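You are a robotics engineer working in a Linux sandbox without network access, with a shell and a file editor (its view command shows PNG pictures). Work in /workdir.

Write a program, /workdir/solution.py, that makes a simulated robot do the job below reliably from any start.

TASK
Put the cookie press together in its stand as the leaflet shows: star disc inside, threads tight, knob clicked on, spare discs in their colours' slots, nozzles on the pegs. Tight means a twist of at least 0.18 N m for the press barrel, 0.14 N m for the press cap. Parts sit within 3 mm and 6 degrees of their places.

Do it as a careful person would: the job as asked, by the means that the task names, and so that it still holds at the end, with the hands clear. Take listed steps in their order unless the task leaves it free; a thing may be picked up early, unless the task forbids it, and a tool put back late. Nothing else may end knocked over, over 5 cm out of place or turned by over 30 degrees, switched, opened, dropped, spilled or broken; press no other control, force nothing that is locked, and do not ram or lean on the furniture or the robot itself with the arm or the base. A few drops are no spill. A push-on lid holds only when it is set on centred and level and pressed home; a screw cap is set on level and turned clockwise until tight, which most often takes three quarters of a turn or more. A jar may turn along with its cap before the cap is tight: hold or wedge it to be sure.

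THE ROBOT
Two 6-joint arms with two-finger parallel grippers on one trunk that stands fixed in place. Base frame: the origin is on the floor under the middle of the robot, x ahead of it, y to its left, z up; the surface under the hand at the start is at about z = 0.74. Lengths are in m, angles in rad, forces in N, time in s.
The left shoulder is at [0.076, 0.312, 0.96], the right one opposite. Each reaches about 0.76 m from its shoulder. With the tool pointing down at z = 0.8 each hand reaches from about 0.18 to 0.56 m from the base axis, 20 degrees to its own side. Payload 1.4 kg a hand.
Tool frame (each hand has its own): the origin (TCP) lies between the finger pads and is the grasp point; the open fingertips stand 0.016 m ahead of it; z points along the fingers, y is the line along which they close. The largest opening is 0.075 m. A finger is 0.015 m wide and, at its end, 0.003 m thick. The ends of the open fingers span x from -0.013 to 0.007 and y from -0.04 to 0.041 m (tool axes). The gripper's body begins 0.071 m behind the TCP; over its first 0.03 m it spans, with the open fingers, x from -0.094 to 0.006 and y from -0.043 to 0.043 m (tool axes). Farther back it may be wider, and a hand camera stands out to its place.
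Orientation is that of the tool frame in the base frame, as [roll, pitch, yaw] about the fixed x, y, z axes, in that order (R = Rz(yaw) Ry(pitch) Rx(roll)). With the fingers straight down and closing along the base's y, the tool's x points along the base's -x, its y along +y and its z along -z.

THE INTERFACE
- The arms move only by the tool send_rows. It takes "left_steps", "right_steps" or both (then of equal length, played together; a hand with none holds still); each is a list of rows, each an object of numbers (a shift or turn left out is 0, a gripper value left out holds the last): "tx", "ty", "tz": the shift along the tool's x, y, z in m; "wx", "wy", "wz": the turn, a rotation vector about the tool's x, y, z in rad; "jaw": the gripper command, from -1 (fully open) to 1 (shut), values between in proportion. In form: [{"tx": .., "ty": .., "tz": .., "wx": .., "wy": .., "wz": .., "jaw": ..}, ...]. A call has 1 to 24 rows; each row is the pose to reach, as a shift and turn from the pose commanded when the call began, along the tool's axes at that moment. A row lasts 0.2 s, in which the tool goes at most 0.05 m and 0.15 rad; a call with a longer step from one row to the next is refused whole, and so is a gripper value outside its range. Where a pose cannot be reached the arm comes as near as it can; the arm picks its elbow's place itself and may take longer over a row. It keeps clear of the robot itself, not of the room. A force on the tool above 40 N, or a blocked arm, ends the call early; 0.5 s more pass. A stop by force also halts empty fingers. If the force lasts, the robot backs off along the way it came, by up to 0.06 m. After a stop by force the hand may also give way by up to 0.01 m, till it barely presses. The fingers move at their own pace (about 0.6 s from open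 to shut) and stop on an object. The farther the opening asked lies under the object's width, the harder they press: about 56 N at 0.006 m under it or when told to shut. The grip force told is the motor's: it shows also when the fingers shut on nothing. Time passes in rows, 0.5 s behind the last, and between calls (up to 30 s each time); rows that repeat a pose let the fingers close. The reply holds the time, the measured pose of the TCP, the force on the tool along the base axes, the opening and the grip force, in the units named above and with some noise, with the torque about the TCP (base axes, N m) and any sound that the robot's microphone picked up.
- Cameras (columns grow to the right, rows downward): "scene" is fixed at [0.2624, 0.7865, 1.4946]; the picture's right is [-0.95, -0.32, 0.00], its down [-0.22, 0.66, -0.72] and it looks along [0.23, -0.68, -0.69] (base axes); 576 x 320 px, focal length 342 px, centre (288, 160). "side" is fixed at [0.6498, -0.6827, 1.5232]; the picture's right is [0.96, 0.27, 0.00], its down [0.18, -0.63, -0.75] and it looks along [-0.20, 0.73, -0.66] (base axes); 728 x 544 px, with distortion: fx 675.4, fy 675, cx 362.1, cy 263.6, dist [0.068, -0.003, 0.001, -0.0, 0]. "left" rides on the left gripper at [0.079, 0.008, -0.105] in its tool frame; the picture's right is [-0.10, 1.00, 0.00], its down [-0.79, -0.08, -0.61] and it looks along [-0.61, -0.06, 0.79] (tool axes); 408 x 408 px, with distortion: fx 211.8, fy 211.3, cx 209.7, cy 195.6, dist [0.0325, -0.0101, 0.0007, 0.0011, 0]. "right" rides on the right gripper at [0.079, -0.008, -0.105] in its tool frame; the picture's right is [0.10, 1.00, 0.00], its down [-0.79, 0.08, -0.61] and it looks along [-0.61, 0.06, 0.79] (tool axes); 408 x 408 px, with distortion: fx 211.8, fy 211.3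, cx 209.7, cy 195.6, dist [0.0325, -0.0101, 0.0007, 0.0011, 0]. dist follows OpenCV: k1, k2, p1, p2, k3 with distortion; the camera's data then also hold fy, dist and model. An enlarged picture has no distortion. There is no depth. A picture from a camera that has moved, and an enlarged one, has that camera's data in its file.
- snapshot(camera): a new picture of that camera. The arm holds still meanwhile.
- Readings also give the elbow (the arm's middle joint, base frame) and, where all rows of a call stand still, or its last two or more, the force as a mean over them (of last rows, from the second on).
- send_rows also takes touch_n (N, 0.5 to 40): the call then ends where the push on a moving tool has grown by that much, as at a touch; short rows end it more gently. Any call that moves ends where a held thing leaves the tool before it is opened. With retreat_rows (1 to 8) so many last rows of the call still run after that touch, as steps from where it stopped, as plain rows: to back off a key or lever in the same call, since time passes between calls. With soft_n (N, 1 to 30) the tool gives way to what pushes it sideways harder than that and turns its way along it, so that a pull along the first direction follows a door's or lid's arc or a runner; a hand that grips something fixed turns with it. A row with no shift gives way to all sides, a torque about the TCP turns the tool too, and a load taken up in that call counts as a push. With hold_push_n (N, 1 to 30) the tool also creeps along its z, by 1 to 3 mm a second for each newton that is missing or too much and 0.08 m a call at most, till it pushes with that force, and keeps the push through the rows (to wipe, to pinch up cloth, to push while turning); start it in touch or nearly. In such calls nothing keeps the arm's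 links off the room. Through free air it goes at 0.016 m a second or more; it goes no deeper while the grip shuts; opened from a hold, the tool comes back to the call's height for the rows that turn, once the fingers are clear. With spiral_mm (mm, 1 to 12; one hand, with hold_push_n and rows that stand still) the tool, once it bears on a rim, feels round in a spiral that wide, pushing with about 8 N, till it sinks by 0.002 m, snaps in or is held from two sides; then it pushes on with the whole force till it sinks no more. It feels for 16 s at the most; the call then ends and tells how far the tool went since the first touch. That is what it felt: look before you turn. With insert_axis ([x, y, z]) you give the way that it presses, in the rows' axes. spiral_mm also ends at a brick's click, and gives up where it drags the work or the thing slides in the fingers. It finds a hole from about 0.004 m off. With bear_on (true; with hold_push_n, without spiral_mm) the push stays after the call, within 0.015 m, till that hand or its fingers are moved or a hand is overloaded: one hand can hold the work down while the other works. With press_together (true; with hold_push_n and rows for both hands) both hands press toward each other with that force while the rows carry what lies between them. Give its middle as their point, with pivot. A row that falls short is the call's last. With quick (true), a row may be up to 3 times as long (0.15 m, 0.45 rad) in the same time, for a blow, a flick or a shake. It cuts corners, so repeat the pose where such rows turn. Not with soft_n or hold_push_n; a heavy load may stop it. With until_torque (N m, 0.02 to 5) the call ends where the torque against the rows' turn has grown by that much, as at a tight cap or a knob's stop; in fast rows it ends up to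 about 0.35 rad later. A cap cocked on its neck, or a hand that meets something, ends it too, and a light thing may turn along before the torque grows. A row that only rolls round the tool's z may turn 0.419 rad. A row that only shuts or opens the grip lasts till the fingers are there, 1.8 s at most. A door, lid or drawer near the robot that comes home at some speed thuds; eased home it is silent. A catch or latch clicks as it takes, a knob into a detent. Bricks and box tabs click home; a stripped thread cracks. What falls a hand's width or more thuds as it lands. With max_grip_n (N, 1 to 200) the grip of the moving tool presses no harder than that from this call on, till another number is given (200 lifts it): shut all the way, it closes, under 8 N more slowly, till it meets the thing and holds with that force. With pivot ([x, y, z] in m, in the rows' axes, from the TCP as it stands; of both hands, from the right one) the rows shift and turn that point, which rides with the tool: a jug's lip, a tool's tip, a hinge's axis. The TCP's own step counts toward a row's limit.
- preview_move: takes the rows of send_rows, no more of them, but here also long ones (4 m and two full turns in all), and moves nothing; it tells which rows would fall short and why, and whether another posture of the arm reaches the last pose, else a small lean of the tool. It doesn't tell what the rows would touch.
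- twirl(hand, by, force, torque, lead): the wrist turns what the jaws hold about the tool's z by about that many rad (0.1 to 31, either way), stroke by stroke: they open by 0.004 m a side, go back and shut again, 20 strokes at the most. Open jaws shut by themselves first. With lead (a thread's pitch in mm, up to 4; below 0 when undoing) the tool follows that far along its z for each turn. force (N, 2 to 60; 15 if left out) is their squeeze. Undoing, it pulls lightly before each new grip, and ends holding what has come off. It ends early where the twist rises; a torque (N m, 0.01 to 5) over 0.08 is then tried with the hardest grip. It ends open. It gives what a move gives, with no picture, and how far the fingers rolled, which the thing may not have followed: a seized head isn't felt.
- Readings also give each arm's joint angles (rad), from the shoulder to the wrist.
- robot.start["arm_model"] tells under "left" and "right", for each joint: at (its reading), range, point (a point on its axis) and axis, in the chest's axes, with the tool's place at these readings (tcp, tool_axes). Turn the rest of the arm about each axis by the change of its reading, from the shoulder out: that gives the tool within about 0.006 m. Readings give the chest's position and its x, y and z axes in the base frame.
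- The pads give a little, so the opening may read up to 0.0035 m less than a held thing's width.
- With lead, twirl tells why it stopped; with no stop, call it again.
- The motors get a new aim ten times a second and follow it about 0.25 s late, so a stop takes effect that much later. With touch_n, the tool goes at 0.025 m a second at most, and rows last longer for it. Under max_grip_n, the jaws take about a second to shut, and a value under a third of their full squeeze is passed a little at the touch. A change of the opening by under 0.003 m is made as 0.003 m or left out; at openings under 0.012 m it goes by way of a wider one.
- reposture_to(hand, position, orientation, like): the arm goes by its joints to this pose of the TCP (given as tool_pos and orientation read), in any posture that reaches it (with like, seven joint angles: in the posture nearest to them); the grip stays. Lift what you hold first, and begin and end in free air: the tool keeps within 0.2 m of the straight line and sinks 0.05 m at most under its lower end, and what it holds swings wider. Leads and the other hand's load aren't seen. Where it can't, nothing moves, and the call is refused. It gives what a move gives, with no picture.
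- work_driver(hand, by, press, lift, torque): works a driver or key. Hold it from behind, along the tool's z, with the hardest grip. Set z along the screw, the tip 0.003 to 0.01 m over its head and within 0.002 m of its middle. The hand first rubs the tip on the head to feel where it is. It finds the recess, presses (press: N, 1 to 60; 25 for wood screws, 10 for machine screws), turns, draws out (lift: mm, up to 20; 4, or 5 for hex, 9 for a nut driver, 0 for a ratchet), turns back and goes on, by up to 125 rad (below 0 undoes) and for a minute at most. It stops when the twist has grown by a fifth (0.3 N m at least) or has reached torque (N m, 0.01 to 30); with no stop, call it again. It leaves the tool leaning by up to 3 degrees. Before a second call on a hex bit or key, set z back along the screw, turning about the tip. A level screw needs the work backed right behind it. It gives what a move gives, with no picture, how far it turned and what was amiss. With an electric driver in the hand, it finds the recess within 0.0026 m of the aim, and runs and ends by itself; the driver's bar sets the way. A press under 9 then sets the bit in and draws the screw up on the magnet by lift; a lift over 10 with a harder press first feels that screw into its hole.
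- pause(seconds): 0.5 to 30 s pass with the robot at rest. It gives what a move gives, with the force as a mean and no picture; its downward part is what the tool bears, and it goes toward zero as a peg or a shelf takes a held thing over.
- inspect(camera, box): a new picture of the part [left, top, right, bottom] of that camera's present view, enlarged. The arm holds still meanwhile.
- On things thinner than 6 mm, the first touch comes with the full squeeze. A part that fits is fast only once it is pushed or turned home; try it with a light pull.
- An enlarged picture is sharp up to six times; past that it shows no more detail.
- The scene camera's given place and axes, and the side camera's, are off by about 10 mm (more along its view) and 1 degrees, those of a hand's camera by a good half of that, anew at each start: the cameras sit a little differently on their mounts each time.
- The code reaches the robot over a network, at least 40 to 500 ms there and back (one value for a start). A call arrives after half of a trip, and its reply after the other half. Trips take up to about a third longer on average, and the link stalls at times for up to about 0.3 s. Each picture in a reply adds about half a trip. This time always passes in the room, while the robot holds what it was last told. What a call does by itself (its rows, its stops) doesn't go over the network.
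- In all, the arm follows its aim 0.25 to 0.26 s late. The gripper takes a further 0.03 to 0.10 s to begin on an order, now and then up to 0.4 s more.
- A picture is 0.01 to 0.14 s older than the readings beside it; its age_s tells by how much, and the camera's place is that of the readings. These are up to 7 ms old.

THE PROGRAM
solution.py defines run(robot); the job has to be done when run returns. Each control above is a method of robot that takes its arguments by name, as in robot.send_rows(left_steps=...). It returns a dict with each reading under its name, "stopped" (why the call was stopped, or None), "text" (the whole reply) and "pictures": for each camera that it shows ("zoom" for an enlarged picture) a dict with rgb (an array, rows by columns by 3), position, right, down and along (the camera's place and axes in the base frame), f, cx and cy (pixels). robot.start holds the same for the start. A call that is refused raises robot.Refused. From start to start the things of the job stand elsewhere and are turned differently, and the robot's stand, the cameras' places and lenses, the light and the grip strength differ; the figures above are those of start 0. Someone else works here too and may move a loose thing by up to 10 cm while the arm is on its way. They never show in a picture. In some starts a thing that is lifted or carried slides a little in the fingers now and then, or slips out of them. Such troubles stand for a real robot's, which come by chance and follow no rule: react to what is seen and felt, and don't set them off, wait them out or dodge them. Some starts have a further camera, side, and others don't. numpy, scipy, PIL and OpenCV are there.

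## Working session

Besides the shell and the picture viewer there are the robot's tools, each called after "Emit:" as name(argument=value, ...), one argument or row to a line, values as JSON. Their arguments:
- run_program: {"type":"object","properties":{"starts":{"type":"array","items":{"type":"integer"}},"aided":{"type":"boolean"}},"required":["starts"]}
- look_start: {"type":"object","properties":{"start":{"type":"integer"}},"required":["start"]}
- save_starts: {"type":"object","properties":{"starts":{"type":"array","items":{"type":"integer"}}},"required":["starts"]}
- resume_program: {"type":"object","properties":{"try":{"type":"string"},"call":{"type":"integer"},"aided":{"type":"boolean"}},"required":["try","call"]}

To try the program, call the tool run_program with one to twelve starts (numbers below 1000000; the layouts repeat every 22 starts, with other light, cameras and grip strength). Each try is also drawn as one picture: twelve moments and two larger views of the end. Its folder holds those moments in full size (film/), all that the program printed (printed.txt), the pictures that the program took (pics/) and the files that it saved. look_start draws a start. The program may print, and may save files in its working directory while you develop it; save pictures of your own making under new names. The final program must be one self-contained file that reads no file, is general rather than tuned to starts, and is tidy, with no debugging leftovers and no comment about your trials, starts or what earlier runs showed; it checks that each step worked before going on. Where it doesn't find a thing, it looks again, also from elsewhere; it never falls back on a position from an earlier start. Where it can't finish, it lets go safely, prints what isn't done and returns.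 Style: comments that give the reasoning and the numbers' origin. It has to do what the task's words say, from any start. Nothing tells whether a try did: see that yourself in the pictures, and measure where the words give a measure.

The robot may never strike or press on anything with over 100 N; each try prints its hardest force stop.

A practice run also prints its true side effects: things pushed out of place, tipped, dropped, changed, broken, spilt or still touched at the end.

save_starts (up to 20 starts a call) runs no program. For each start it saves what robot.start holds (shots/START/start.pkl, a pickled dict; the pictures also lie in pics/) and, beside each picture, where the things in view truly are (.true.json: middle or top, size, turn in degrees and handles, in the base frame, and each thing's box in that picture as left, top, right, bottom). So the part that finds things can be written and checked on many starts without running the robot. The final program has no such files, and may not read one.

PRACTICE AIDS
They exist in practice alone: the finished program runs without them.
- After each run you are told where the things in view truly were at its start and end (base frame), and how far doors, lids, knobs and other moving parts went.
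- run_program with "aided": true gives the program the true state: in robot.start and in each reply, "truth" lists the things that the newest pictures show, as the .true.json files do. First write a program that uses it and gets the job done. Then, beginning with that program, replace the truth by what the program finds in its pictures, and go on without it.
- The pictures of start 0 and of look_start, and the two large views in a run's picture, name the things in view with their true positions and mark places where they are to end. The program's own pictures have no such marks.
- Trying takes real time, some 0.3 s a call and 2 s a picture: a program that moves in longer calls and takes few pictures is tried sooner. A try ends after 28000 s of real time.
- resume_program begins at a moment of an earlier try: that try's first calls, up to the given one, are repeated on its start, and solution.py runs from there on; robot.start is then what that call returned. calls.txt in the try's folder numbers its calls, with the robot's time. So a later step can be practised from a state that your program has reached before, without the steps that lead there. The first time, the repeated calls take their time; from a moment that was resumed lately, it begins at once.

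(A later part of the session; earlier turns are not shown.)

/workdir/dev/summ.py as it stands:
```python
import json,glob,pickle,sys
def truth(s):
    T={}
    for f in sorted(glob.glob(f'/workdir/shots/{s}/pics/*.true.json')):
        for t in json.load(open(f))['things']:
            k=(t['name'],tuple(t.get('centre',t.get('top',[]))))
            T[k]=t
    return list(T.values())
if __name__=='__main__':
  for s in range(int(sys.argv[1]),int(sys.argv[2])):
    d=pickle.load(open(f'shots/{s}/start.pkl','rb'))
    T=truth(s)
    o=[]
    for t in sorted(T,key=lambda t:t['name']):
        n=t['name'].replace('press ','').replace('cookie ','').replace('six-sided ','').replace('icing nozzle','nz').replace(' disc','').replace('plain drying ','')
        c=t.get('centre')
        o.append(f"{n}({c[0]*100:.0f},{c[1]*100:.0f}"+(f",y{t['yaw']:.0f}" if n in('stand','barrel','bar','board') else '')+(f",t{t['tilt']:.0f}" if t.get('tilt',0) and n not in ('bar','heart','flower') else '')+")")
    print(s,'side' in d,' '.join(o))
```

```bash
cd /workdir; cat dev/m4.py dev/m2.py dev/hooks.py dev/util.py dev/world.py dev/build.py
```

```text
def tr(*words):
    return ' | '.join(f"{w} {t['centre']} y{t['yaw']} t{t['tilt']}" for w in words for t in _R.truth if w in t['name'])
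def sweep(job,thing,width,height,depth,arms,most=100,leans=(-90,90)):
    b=job.bench;best=None;angles=np.arange(0,-720,-10)
    for a in arms:
        for g in side_grips(width,height,depth,0,leans):
            q,c=stances(a,thing.pose@rz(angles[:36]*DEG)@g.tool,OPEN,[*b.around(),TRUNK]);q=np.vstack([q,q]);c=np.r_[c,c]
            for i in range(36):
                for n in range(3,most//10+1):
                    if np.abs(np.diff(q[i:i+n+1],axis=0)).max()>.6: break
                    sc=c[i:i+n+1].max()+6/n+np.abs(np.diff(q[i:i+n+1,:3],axis=0)).sum()/n*2
                    if np.isfinite(sc) and (best is None or sc<best[0]): best=(sc,Hold(a,g),angles[i],n*10)
    note('sweep',best[0],show(best[1]),best[2:]);return best[1:]
def screw(job,name,width,height,depth,leans,arms,strip=False):
    b=job.bench;h=job.hands;t=b.things[name]
    hold,a0,span=sweep(job,t,width,height,depth,arms,120,leans);a=hold.arm;b.park(b.other(a))
    b.go(a,a.model.solve(t.pose@rz(a0*DEG)@hold.grip.tool@STANDOFF),.075)
    for k in range(900//span+1):
        f=h.spot(a,t,spread(3,2,2,.1));t=t.at(shift(*f.thing.middle-t.middle)@t.pose)
        if f.score<.4: raise Setback('lost')
        path=lambda x:a.model.solve(t.pose@rz((a0-x)*DEG)@hold.grip.tool)
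        tool=t.pose@rz(a0*DEG)@hold.grip.tool;a.creep(tool,PADS,tool[:3,2],8*MM);a.grip(30);tq=[];ms=[];tight=False
        for x in range(0,span-4,8):
            Q=path(np.linspace(x,x+8,3));lead=(np.diff(Q,axis=0)/(.1*DEG)).clip(-1,1)*FRICTION
            a.send(Q[1:]+lead+a.strain(Q[-1],2,PADS));tq.append(a.reading('torque')[2]);ms.append(np.linalg.norm(a.miss(a.model.tool(Q[-1]),PADS)))
            if tq[-1]>.38: tight=True;break
        a.look(box=(0,0,400,400));note('tq',np.array(tq)*10,'off',np.array(ms)/MM);note(tr(name,'ring','stand'))
        if tight:
            a.relax();checkpoint(job,'tight '+name);b.things[name]=t;a.release(.075);a.glide(rotate(a.tool,STANDOFF[:3,3]),PADS);return
        a.release(.075);a.follow(np.vstack([a.q,path(np.linspace(span,0,6)[1:])]),.04)
    raise Setback('not tight')
def press(a,tool,point,most,name,rise=1.5):
    push=0;tool=shift(*-a.miss(tool,point)[:2])@tool;left=-a.miss(tool,point)[2]
    for _ in range(60):
        q,q2=(a.model.solve(shift(z=left-d)@tool) for d in (0,.003))
        r=a.send(a.paced(np.array([a.aim,q2+((q2-q)/(.05*DEG)).clip(-1,1)*FRICTION+a.strain(q2,push,point)]),.01))
        gained,left=left+a.miss(tool,point)[2],-a.miss(tool,point)[2]
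        a.look(box=(0,0,400,400));note('push',push,'at',-a.miss(tool,point)/MM,step_between(tool,a.tool)[3:]/DEG,'F',a.reading('wrist_force'),tr(name,'barrel'))
        if gained<.001 or name=='knob': push+=rise
        elif gained>.006: push=max(0,push-1)
        if push>most or 'click' in r['text'] or left<.002 and name!='knob': break
    a.send(a.paced(np.array([a.aim,a.q]),.01))
def put(job,name,within):
    b=job.bench;h=job.hands;seat=SEATS[name];target=job.seat(name);checkpoint(job,name)
    arm=job.bring(target);tool,point=h.line_up(arm,target,seat.entry,seat.guides)
    left=arm.creep(shift(z=-6*MM)@tool,point,-UP,3*MM,2*MM)-6*MM;note('left',left);h.check_load(arm);note(tr(name,'barrel','stand'));checkpoint(job,'stalled')
    if left>within: press(arm,tool,point,30 if name=='knob' else 12,name,3 if name=='knob' else 1.5)
    h.check_load(arm);note(tr(name,'barrel','stand'));arm.relax()
    b.things[name]=target.at(shift(z=arm.load.middle[2]-target.middle[2])@target.pose);h.let_go(arm)
def run(robot):
    job=restore(robot,'025_start2',382);b=job.bench
    put(job,'plunger',.004);put(job,'cap',.012)
    screw(job,'cap',58,9,9,(-90,90),b.arms);put(job,'knob',-.02)
def run(robot):
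    global TAG
    T=layout(robot);job=Job(robot);b=job.bench;c=job.calibration;h=job.hands;W=true_things(T);b.things['stand']=W['stand'].at(W['stand'].pose)
    for a in b.arms:
        c.find_mount(a);a.send([a.aim],0.);c.measure(a);b.park(a)
    M=b.things['stand'].pose@inverse(W['stand'].pose);b.things={n:t.at(M@t.pose) for n,t in W.items()}
    t=b.things['barrel'];t.pose=shift(*t.middle)@rz(np.arctan2(.943,-.334))@ry(np.pi/2)@shift(*-BARREL.middle)
    for name,seat in SEATS.items():
        if 'nozzle' in name or name in('red disc','blue disc'): continue
        checkpoint(job,name);TAG=name
        target=job.seat(name);entry=seat.entry
        if name=='star disc': target=target.at(shift(z=.025)@target.pose);entry=-.004
        arm=job.bring(target)
        tool,point=h.line_up(arm,target,entry,seat.guides)
        if name!='star disc': h.lower(arm,tool,point,.012 if name=='barrel' else .0015);h.check_load(arm);arm.relax()
        if name=='barrel': checkpoint(job,'screw');return
        h.let_go(arm);b.things[name]=job.seat(name)
        h.spot(arm,h.locate(arm,job.seat(name),('stand',)),spread(2,2,3,3))
import pickle, time, traceback
np.set_printoptions(precision=1,suppress=True,linewidth=200)
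class _Rec:
    def __init__(s,r):
        s.r=r;s.start=r.start;s.Refused=r.Refused;s.log=[];s.views=[];s.n=0;s.t=r.start.get('t',0);s.truth=r.start.get('truth');s.simreal=0
    def __getattr__(s,name):
        def f(**k):
            s.n+=1;t=time.time();o=getattr(s.r,name)(**k);s.simreal+=time.time()-t;s.t=o.get('t',s.t)
            if o.get('truth'): s.truth=o['truth']
            s.log.append((s.n,name,k,{a:b for a,b in o.items() if a!='pictures'}))
            if name!='inspect':
                ex=[l for l in o['text'].split('\n') if not l.startswith(('t:','left_','right_','chest','left joints allow','right joints allow'))]
                if ex: note('   <<',name,' | '.join(ex))
            return o
        return f
_R=None;_F=None;_T0=time.time()
def note(*a,thing=None):
    if thing is not None: _R.views[-1].setdefault('things',[]).append((thing.name,thing.pose.copy()))
    print(f'[{_R.n} {_R.t:.0f}s]',*[round(float(x),4) if isinstance(x,(float,np.floating)) else ' '.join(str(x).split()) if isinstance(x,np.ndarray) else x for x in a],file=_F,flush=True)
_look=Arm.look;_pan=Arm.panorama
def _look2(self,*a,**k):
    v=_look(self,*a,**k)
    return v if 'box' in k else _keep(self,v)
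Arm.panorama=lambda self,*a:_keep(self,_pan(self,*a))
def _keep(self,v):
    _R.views.append(dict(n=_R.n,side=self.side,q=self.q,width=self.width,pose=v.pose,mount=self.model.mount.copy(),rgb=cv2.imencode('.png',v.rgb)[1],f=v.focal,c=v.centre+.5,tag=globals().get('TAG'),errors=self.model.errors.copy(),truth=_R.log[-1][3].get('truth'),held=(self.held.name,self.held.pose.copy()) if self.held else None,readings={a:b for a,b in self.readings.items() if a.startswith(('left_','right_','chest'))}))
    return v
Arm.look=_look2
def wrap(f):
    def g(robot):
        global _R,_F
        _R=_Rec(robot);_F=open('log.txt','w')
        try: f(_R)
        except Exception:
            note(traceback.format_exc());print(traceback.format_exc()[-600:])
        finally:
            note('real',round(time.time()-_T0),'in calls',round(_R.simreal))
            pickle.dump(dict(log=_R.log,views=_R.views,start=robot.start,extra=globals().get('EXTRA')),open('log.pkl','wb'))
    return g
exec(open('/workdir/dev/world.py').read())
EXTRA={}
def _shapes(): return {k:v for k,v in globals().items() if isinstance(v,Shape)}
def checkpoint(job,label):
    b=job.bench;b.arms[0].call('pause',seconds=.5);S={id(v):k for k,v in _shapes().items()}
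    enc=lambda t:(t.name,S.get(id(t.shape)) or [s.corners for s in t.shape.solids],t.pose.copy())
    EXTRA.setdefault('cp',{})[_R.n]=dict(label=label,things=[enc(t) for t in b.things.values()],readings={k:v for k,v in b.arms[0].readings.items() if k!='pictures'},done=list(getattr(job,'done',[])),
        arms=[dict(errors=a.model.errors.copy(),mount=a.model.mount,held=a.held and enc(a.held),sight=list(job.calibration.sightings[a]),d={k:np.copy(getattr(a,k)) for k in('aim','lag')},known=a.aim_known) for a in b.arms])
    note('CHECKPOINT',label)
def restore(robot,folder,n):
    L=pickle.load(open(f'/workdir/runs/{folder}/log.pkl','rb'));c=L['extra']['cp'][n];robot.start=L['extra'].get('start',L['start']);EXTRA['start']=robot.start;job=Job(robot);b=job.bench;robot.n=n
    dec=lambda e:Thing(e[0],_shapes()[e[1]] if isinstance(e[1],str) else Shape([Solid(c/MM) for c in e[1]]),e[2])
    b.things.clear();b.things.update({e[0]:dec(e) for e in c['things']});b.arms[0].readings.update(c['readings']);job.done=c['done']
    for a,s in zip(b.arms,c['arms']):
        a.model.set_errors(s['errors']);a.model.mount=s['mount'];a.held=s['held'] and dec(s['held']);job.calibration.sightings[a]=s['sight'];a.__dict__.update(s['d']);a.aim_known=s['known']
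    return job
import sys,os,glob,json,pickle,time
sys.path.insert(0,'/workdir/dev')
os.system('python3 /workdir/dev/build.py')
import lib
from lib import *
from mont import mont
from summ import truth
np.set_printoptions(precision=3,suppress=True,linewidth=200)
def picture(f):
    c={k:(np.array(v) if isinstance(v,list) else v) for k,v in json.load(open(f[:-4]+'.json')).items()}
    im=cv2.imread(f)[...,::-1]
    if 'dist' in c:
        K=np.array([[c['f'],0,c['cx']-.5],[0,c.get('fy',c['f']),c['cy']-.5],[0,0,1]]);K2=K.copy();K2[1,1]=c['f']
        m=cv2.initUndistortRectifyMap(K,c['dist'].astype(float),None,K2,im.shape[1::-1],cv2.CV_32FC1);im=cv2.remap(im,*m,cv2.INTER_CUBIC,borderMode=cv2.BORDER_REPLICATE)
    c['rgb']=im;return c
def draw(v,things,k=2,others=(),gamma=.8,crop=None):
    im=cv2.resize((255*(v.rgb[...,::-1]/255.)**gamma).astype(np.uint8),None,fx=k,fy=k,interpolation=cv2.INTER_CUBIC)
    for t in things:
        for u in Trace(v,t,[o for o in others if o is not t]).pixels: cv2.circle(im,tuple(np.round(((u+.5)*k-.5)*16).astype(int)),int(8*k),(255,0,255),-1,cv2.LINE_AA,4)
    if crop is not None:
        u=(v.project(things[0].middle)*k).astype(int);r=int(crop*v.scale(things[0].middle)*k);im=cv2.getRectSubPix(im,(2*r,2*r),(float(u[0]),float(u[1])))
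    return im
def rundir(n): return glob.glob(f'/workdir/runs/{int(n[0]):03d}_start{n[1]}' if isinstance(n,tuple) else f'/workdir/runs/{int(n):03d}_*')[0]
class Fake:
    class Refused(Exception): pass
    def __init__(s,start): s.start=start
class Run:
    def __init__(s,n):
        s.dir=rundir(n);s.__dict__.update(pickle.load(open(s.dir+'/log.pkl','rb')));s.no=int(s.dir.split('start')[-1].split('_')[0])
        s.start=(s.extra or {}).get('start',s.start);s.readings=dict(s.start);s.arms={h:Arm(Fake(s.start),h,s.readings) for h in('left','right')};s.byn={v['n']:v for v in s.views}
    def view(s,r,own=True):
        if not isinstance(r,dict): r=s.byn[r]
        a=s.arms[r['side']];s.readings.update(r['readings'])
        if own: a.model.set_errors(r['errors']);a.model.mount=r['mount']
        v=View(dict(rgb=cv2.imdecode(r['rgb'],1),f=r['f'],cx=r['c'][0],cy=r['c'][1]),a.model.camera(a.q),[*a.body()[:2],a.palm_front()]);v.rec=r;v.arm=a;return v
def offline(folder,n):
    """the job as it stood at a checkpoint"""
    src=open('/workdir/dev/hooks.py').read();ns=vars(lib);ns['pickle']=pickle;exec(src[src.index("exec(open"):],ns)
    return ns['restore'](Fake(None),folder,n)
"""truth -> things (development only); exec'd with the library in scope"""
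import sys;sys.path.insert(0,'/workdir/dev')
from summ import truth as saved_truth
import json as _json,glob as _glob,os as _os
NAMES={'six-sided press ring':'ring','star disc':'star disc','heart disc':'red disc','flower disc':'blue disc','bar disc':'green disc','press plunger':'plunger','press barrel':'barrel','press cap':'cap','press knob':'knob'}
def true_things(T):
    out={};nz=list(NOZZLES)
    for t in T:
        n=t['name']
        if 'stand' in n: out['stand']=Thing('stand',STAND,shift(*t['centre'][:2],TABLE)@rz(t['yaw']*DEG))
        elif 'board' in n: n=n.replace('drying ','');out[n]=Thing(n,SLOTTED_BOARD if 'slot' in n else PLAIN_BOARD,shift(*t['centre'][:2],TABLE)@rz(t['yaw']*DEG))
        elif 'towel' in n: out['towel']=Thing('towel',Shape([prism(np.array([(-156,-89),(-131,-28),(-3,55),(110,60),(119,-80)]),0,55)]),shift(*t['centre'][:2],TABLE))
        elif 'nozzle' in n or n in NAMES:
            n=nz.pop(0) if 'nozzle' in n else NAMES[n];s=KINDS[n].shape
            out[n]=Thing(n,s,shift(*t['centre'])@rz(t['yaw']*DEG)@rx(t['tilt']*DEG)@shift(*-s.middle))
    return out
def show(n):
    if isinstance(n,Hold):
        g=n.grip;return f"{n.arm.side[0].upper()}{g.width*1000:.0f}/{180-np.degrees(np.arctan2(g.tool[0,2],g.tool[2,2]))%360:.0f}"
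    return f"({n.middle[0]:.2f},{n.middle[1]:.2f},t{np.degrees(np.arccos(n.axis[2].clip(-1,1))):.0f})"
def layout(robot):
    st=[t for t in robot.start['truth'] if 'stand' in t['name']][0]
    for s in range(22):
        T=saved_truth(s);u=[t for t in T if 'stand' in t['name']][0]
        if np.allclose(u['centre'],st['centre'],atol=.002): return T
"""build.py [final | <devmain file>]: concatenate src into solution.py"""
import glob,sys
src=''.join(open(f).read() for f in sorted(glob.glob('/workdir/src/*.py')))
open('/workdir/dev/lib.py','w').write(src+'\n\ndef note(*a,**k): pass\n')
if len(sys.argv)>1:
    if sys.argv[1]=='final':
        out=''.join(l for l in src.splitlines(True) if not l.strip().startswith('note(')).rstrip()+'\n'
    else:
        out=src+'\n'+open('/workdir/dev/hooks.py').read()+'\n'+open(sys.argv[1]).read()+'\nrun=wrap(run)\n'
    open('/workdir/solution.py','w').write(out)
```

```bash
cd /workdir; ls pics start0/pics; ls runs/003_start2 runs/003_start2/pics | head -40; cat dev/vw.py dev/lg.py dev/mont.py dev/m1.py; python3 dev/lg.py 26 2 380 470 | cut -c1-220
```

```text
pics:

start0/pics:
000_left.json
000_left.png
000_right.json
000_right.png
000_scene.json
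000_scene.png
000_side.json
000_side.png
runs/003_start2:
film
film.png
pics
printed.txt
solution.py

runs/003_start2/pics:
000_left.json
000_left.png
000_right.json
000_right.png
000_scene.json
000_scene.png
000_side.json
000_side.png
"""vw.py run n1 n2 ...: recorded views with the fitted things"""
from util import *
r=Run(eval(sys.argv[1]));ims=[]
for n in sys.argv[2:]:
    rec=r.byn[int(n.rstrip('r'))];v=r.view(rec)
    ths=[Thing(a,KINDS[a].shape if a in KINDS else {'stand':STAND,'plain board':PLAIN_BOARD,'slotted board':SLOTTED_BOARD}[a],p) for a,p in rec.get('things',[]) if not n.endswith('r')]
    im=draw(v,ths,2);cv2.putText(im,n,(5,30),0,1,(255,255,255),2);ims.append(im)
c=min(len(ims),3 if len(ims)<10 else 4);W=1500//max(c,2);ims=[cv2.resize(i,(W,W),interpolation=cv2.INTER_AREA) for i in ims];ims+=[ims[0]*0]*(-len(ims)%c)
cv2.imwrite('/workdir/dev/m.png',np.vstack([np.hstack(ims[i:i+c]) for i in range(0,len(ims),c)]))
"""lg.py run start [from [to]]: the log, creeps condensed"""
import sys,re,glob,numpy as np
f=glob.glob(f'/workdir/runs/{int(sys.argv[1]):03d}_start{sys.argv[2]}')[:1] or glob.glob(f'/workdir/runs/{int(sys.argv[1]):03d}_*');a=int(sys.argv[3]) if len(sys.argv)>3 else 0;b=int(sys.argv[4]) if len(sys.argv)>4 else 1e9
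cur=[];n=0
def flush():
    if cur: A=np.array(cur);o=np.linalg.norm(A[:,1:4],axis=1);print(f'      creep x{len(A)} {A[0,0]:.0f}->{A[-1,0]:.1f} aside max {o[1:].max(initial=0):.1f} end {o[-1]:.1f} held {np.linalg.norm(A[-1,4:]):.1f}');cur.clear()
for l in open(f[0]+'/log.txt'):
    m=re.match(r'\[(\d+) \d+s\] *(.*)',l);last=n
    if m: n=int(m[1])
    if not a<=n<=b: continue
    if m and m[2].startswith('creep'):
        if n==last: flush()
        cur.append([float(x) for x in re.findall(r'-?\d+\.?\d*',m[2])])
    else: flush();print(re.sub(r'(\.\d\d\d)\d+',r'\1',l.rstrip())[:230])
flush()
import sys,cv2,numpy as np
def mont(files,cols,w,out,label=True,crop=None):
    ims=[]
    for f in files:
        im=cv2.imread(f) if isinstance(f,str) else f
        if crop: im=im[crop[1]:crop[3],crop[0]:crop[2]]
        im=cv2.resize(im,(w,int(round(im.shape[0]*w/im.shape[1]))),interpolation=cv2.INTER_AREA if w<im.shape[1] else cv2.INTER_CUBIC)
        if label and isinstance(f,str): cv2.putText(im,f.split('/')[-1][:-4],(3,12),0,0.4,(0,255,255),1)
        ims.append(im)
    h=max(i.shape[0] for i in ims)
    ims=[np.pad(i,((0,h-i.shape[0]),(0,0),(0,0))) for i in ims]
    while len(ims)%cols: ims.append(ims[0]*0)
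    cv2.imwrite(out,np.vstack([np.hstack(ims[i:i+cols]) for i in range(0,len(ims),cols)]))
if __name__=='__main__':
    mont(sys.argv[3:],int(sys.argv[1]),int(sys.argv[2]),'/workdir/dev/m.png')
import sys;sys.path.insert(0,'/workdir/dev')
from summ import truth as saved_truth
EXTRA={}
def layout(robot):
    st=[t for t in robot.start['truth'] if 'stand' in t['name']][0]
    for s in range(22):
        T=saved_truth(s);u=[t for t in T if 'stand' in t['name']][0]
        if np.allclose(u['centre'],st['centre'],atol=.002): return T
def run(robot):
    global TAG
    T=layout(robot);EXTRA['T']=T
    st=[t for t in T if 'stand' in t['name']][0]
    b=Bench(robot);b.things['stand']=Thing('stand',STAND,shift(*st['centre'][:2],TABLE)@rz(st['yaw']*DEG))
    c=Calibration(b)
    for a in b.arms:
        sg=1 if a.side=='left' else -1
        TAG='mount';c.find_mount(a)
        for y in (.44,.12):
            cam=shift(.19,sg*y,1.14)@ry(-57*DEG)@rz(np.pi/2)@rx(np.pi)
            q=a.model.solve(cam@inverse(a.model.mount))
            b.go(a,q,0.);TAG="pan";a.panorama(b.other(a).body())
        TAG='cal';c.measure(a)
        note('stand',b.things['stand'].pose[:3,3],heading(b.things['stand'].pose)/DEG,st)
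        for k in range(4):
            g=nudge(a.tool,np.r_[b.random.normal(size=3)*(.01 if k<2 else .002),0,0,0]);note('test');a.settle(g)
        off=b.things['stand'].pose[:3,3]-(*st['centre'][:2],TABLE)
        for t in T:
            if 'size' not in t or t['size'][0]>.1 or (t['centre'][1]>st['centre'][1])!=(sg>0): continue
            if 'disc' in t['name'] or 'nozzle' in t['name'] and t['tilt']<5: continue
            p=np.array(t['centre'])+off;ch=b.viewpoints(a,p,.2,.33,8000)
            if not len(ch): note('no view',t['name']);continue
            e=unit(a.model.camera(ch)[:,:3,3]-p);i=e[:,2].argmin();j=(e@e[i]).argmin()
            for i in (i,j):
                b.go(a,ch[i]);TAG=(t['name'],t['centre']);a.look(p[None],max(t['size'])/2+.015)
        b.park(a)
    EXTRA['sight']={a.side:c.sightings[a] for a in b.arms};EXTRA['stand']=b.things['stand'].pose
    EXTRA['errors']={a.side:a.model.errors for a in b.arms}
[383 475s] CHECKPOINT plunger
[383 475s] plan plunger 0.175 R9/30 (0.42,0.05,t0)
[386 483s] spot plunger 0.843 126 [ 2.1 0.5 0.6 -0.5 0.8 -0. ]
      creep x5 18->0.1 aside max 3.3 end 0.9 held 0.0
[391 487s] spot plunger 0.833 126 [-0. -0.2 -0.1 0. 0.1 -0. ]
      creep x18 26->-0.0 aside max 12.7 end 0.7 held 0.0
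[410 504s] gripped 0.008 0.009 33.9
[412 506s] spot plunger 0.800 115 [-1.1 -0.9 0.8 -0.4 1.4 -0. ]
[412 506s] plan plunger 0.166 (0.42,0.05,t0)
[414 510s] spot plunger 0.797 119 [-0.4 -0.3 0.2 0. 0.2 -0. ]
[415 510s] spot stand 0.856 136 [-1.4 0.3 0.8 -0.1 -0.1 0.1]
[416 510s] spot barrel 0.889 125 [ 0.6 0.1 -0. -0. 0.1 -0. ]
[416 510s] askew [ 3.4 5.9 -96.6 0.8 -1.3 0.5]
[418 512s] spot plunger 0.833 119 [-0.2 -0.1 0.3 0.2 -0.2 0. ]
[419 512s] spot stand 0.829 124 [-1. 0.3 0.7 -0.1 -0.1 0.1]
[420 512s] spot barrel 0.916 128 [ 0.6 0.1 -0.2 -0.1 0. -0. ]
[420 512s] askew [ 1.1 2.6 -99.4 0.1 -0.4 0.3]
      creep x5 11->-0.2 aside max 2.6 end 0.2 held 0.0
      creep x13 94->84.1 aside max 2.6 end 2.6 held 4.7
[436 526s] left 0.078
[437 526s] spot plunger 0.848 112 [-1. -0.7 0.7 0.1 0. 0. ]
[437 526s] plunger [0.437, 0.049, 0.9] y105.0 t4 | barrel [0.438, 0.05, 0.806] y154.0 t1 | stand [0.438, 0.05, 0.756] y15.0 t0
[438 528s] CHECKPOINT stalled
[440 529s] push 0 at [ 1. 2.1 80.1] [ 0.9 -0.7 -0. ] F [-3.1 -2.9 -1.3] plunger [0.44, 0.052, 0.901] y105.0 t2 | barrel [0.439, 0.052, 0.807] y154.0 t3
[442 531s] push 1.5 at [ 1.2 2.1 79.8] [ 0.7 -0.5 -0. ] F [-0.2 0.6 2. ] plunger [0.441, 0.053, 0.901] y105.0 t2 | barrel [0.44, 0.052, 0.807] y154.0 t3
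[444 532s] push 3.0 at [ 1. 1.9 79.2] [ 0.6 -0.5 -0. ] F [-0.7 -1.1 4.3] plunger [0.441, 0.053, 0.901] y105.0 t2 | barrel [0.44, 0.052, 0.807] y154.0 t3
[446 533s] push 4.5 at [ 0.7 1.5 78.7] [ 0.6 -0.3 0. ] F [-2.3 -2.7 4.1] plunger [0.441, 0.052, 0.901] y105.0 t2 | barrel [0.44, 0.052, 0.807] y154.0 t3
[448 534s] push 6.0 at [ 0.6 1.3 78.2] [ 0.5 -0.2 0. ] F [-0.4 -0.1 6.8] plunger [0.441, 0.052, 0.901] y105.0 t2 | barrel [0.44, 0.052, 0.807] y154.0 t3
[450 535s] push 7.5 at [-0.3 1.8 77.8] [ 0.5 -0.2 0.1] F [-0.4 -0.7 9.7] plunger [0.441, 0.052, 0.901] y105.0 t2 | barrel [0.439, 0.052, 0.807] y154.0 t3
[452 537s] push 9.0 at [-0.4 1.2 76.9] [ 0.4 -0.1 0. ] F [-1. -0.4 9.5] plunger [0.441, 0.052, 0.901] y105.0 t2 | barrel [0.439, 0.051, 0.807] y155.0 t3
[454 538s] push 10.5 at [-1. 1.1 76.4] [ 0.4 -0. 0.1] F [ 0.1 -0.1 13. ] plunger [0.44, 0.052, 0.901] y105.0 t2 | barrel [0.439, 0.051, 0.806] y155.0 t2
[456 539s] push 12.0 at [-2.3 0.4 75.3] [0.3 0.2 0.1] F [-2.2 -3.7 11.8] plunger [0.44, 0.052, 0.901] y105.0 t2 | barrel [0.439, 0.051, 0.806] y155.0 t2
[458 540s] push 12.0 at [-1.8 0.2 75.4] [0.3 0.1 0.1] F [-0.9 -1.2 14.4] plunger [0.44, 0.052, 0.901] y105.0 t2 | barrel [0.439, 0.051, 0.806] y155.0 t2
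[460 543s] spot plunger 0.844 119 [-0.4 -0.1 0.3 0.1 -0. -0. ]
[460 543s] plunger [0.44, 0.052, 0.901] y105.0 t2 | barrel [0.439, 0.051, 0.806] y155.0 t2 | stand [0.438, 0.05, 0.756] y15.0 t0
[464 548s] CHECKPOINT cap
[464 548s] plan cap 0.237 L58/-15 (0.42,0.05,t0)
[467 556s] spot cap 0.893 96 [ 0.1 -0.9 -0.7 0.4 0.2 0. ]
      creep x4 18->2.9 aside max 2.9 end 0.5 held 0.0
```

View /workdir/start0/pics/000_scene.png

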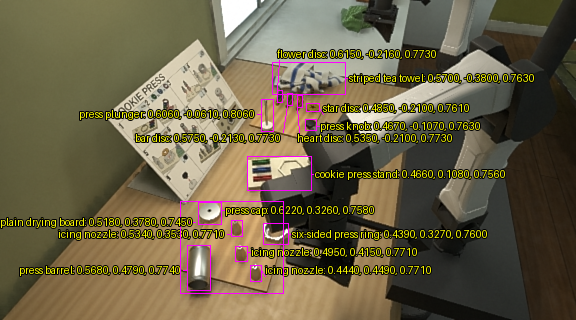

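```bash
cd /workdir; for r in 004 005 006 010; do echo $r; ls runs/${r}_start2 runs/${r}_start2/pics | grep -v json | tr '\n' ' ' | cut -c1-1200; echo; done
```

```text
004
runs/004_start2: calls.txt film film.png leaf.png pics plain.png printed.txt slott.png solution.py stand.png  runs/004_start2/pics: 000_left.png 000_right.png 000_scene.png 000_side.png 001_zoom.png 002_zoom.png 003_zoom.png 004_zoom.png 

005
runs/005_start2: calls.txt film film.png pics printed.txt solution.py  runs/005_start2/pics: 000_left.png 000_right.png 000_scene.png 000_side.png 001_zoom.png 002_zoom.png 003_zoom.png 004_zoom.png 005_zoom.png 006_zoom.png 007_zoom.png 008_zoom.png 009_zoom.png 010_zoom.png 011_zoom.png 012_zoom.png 013_zoom.png 014_zoom.png 015_zoom.png 016_zoom.png 017_zoom.png 018_zoom.png 019_zoom.png 020_zoom.png 021_zoom.png 022_zoom.png 023_zoom.png 

006
runs/006_start2: calls.txt film film.png log.pkl log.txt pics printed.txt solution.py  runs/006_start2/pics: 000_left.png 000_right.png 000_scene.png 000_side.png 002_left.png 005_left.png 007_left.png 008_zoom.png 009_zoom.png 010_zoom.png 013_left.png 016_left.png 018_left.png 021_left.png 022_zoom.png 023_zoom.png 024_zoom.png 026_left.png 029_left.png 031_left.png 033_left.png 036_left.png 039_left.png 041_left.png 100_right.png 103_right.png 105_right.png 106_zoom.png 107_zoom.png 108_zoom.png 110_right.png 113_right.png 116_right.png 118_right.png 119_zoom.png 120_zoom.png 121_zoom.png 124_right.png 126_right.png 129_right.png 131_right.png 133_right.png 136_right.png 138_right.png 

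010
runs/010_start2: calls.txt film film.png log.pkl log.txt pics printed.txt solution.py  runs/010_start2/pics: 000_left.png 000_right.png 000_scene.png 000_side.png 001_zoom.png 004_zoom.png 005_zoom.png 006_zoom.png 007_zoom.png 008_zoom.png 009_zoom.png 010_zoom.png 011_zoom.png 014_zoom.png 015_zoom.png 016_zoom.png 017_zoom.png 018_zoom.png 019_zoom.png 020_zoom.png 021_zoom.png 022_zoom.png 025_zoom.png 029_zoom.png 031_zoom.png 034_zoom.png 036_zoom.png 039_zoom.png 041_zoom.png 044_zoom.png 047_zoom.png 051_zoom.png 097_zoom.png 099_zoom.png 102_zoom.png 104_zoom.png 107_zoom.png 109_zoom.png 112_zoom.png 114_zoom.png 117_zoom.png 119_zoom.png 121_zoom.png 124_zoom.png 126_zoom.png 129_zoom.png 130_zoom.png 131_zoom.png 132_zoom.png 133_zoom.png 134_zoom.png 135_zoom.png 136_zoom.png 139_zoom.png 140_zoom.png 141_zoom.png 142_zoom.png 143_zoom.png 144_zoom.png 145_zoom.png 146_zoom.png 147_zoom.png 149_zoom.png 152_zoom.png 154_zoom.png 156_zoom.png 159_zoom.png 162_zoom.png 165_zoom.png 167_zoom.png 171_zoom.png 173_zoom.png 215_zoom.png 217_zoom.png 219_zoom.png 222_zoom.png 224_zoom.png 226_zoom.png 228_zoom.png 231_zoom.png 233_zoom.png 235_zoom.png 238_zoom.png 240_zoom.p
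```

View /workdir/runs/004_start2/leaf.png

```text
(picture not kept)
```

```bash
cd /workdir; python3 dev/mont.py 6 250 runs/005_start2/pics/0*_zoom.png
```

```text
(no output)
```

View /workdir/dev/m.png

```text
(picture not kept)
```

```bash
cd /workdir/dev; python3 vw.py 26 416r 420r 437r 460r 418r 419r; cp m.png m1.png; python3 mont.py 2 750 ../runs/005_start2/pics/00{5,6,7,8}_zoom.png
```

```text
(no output)
```

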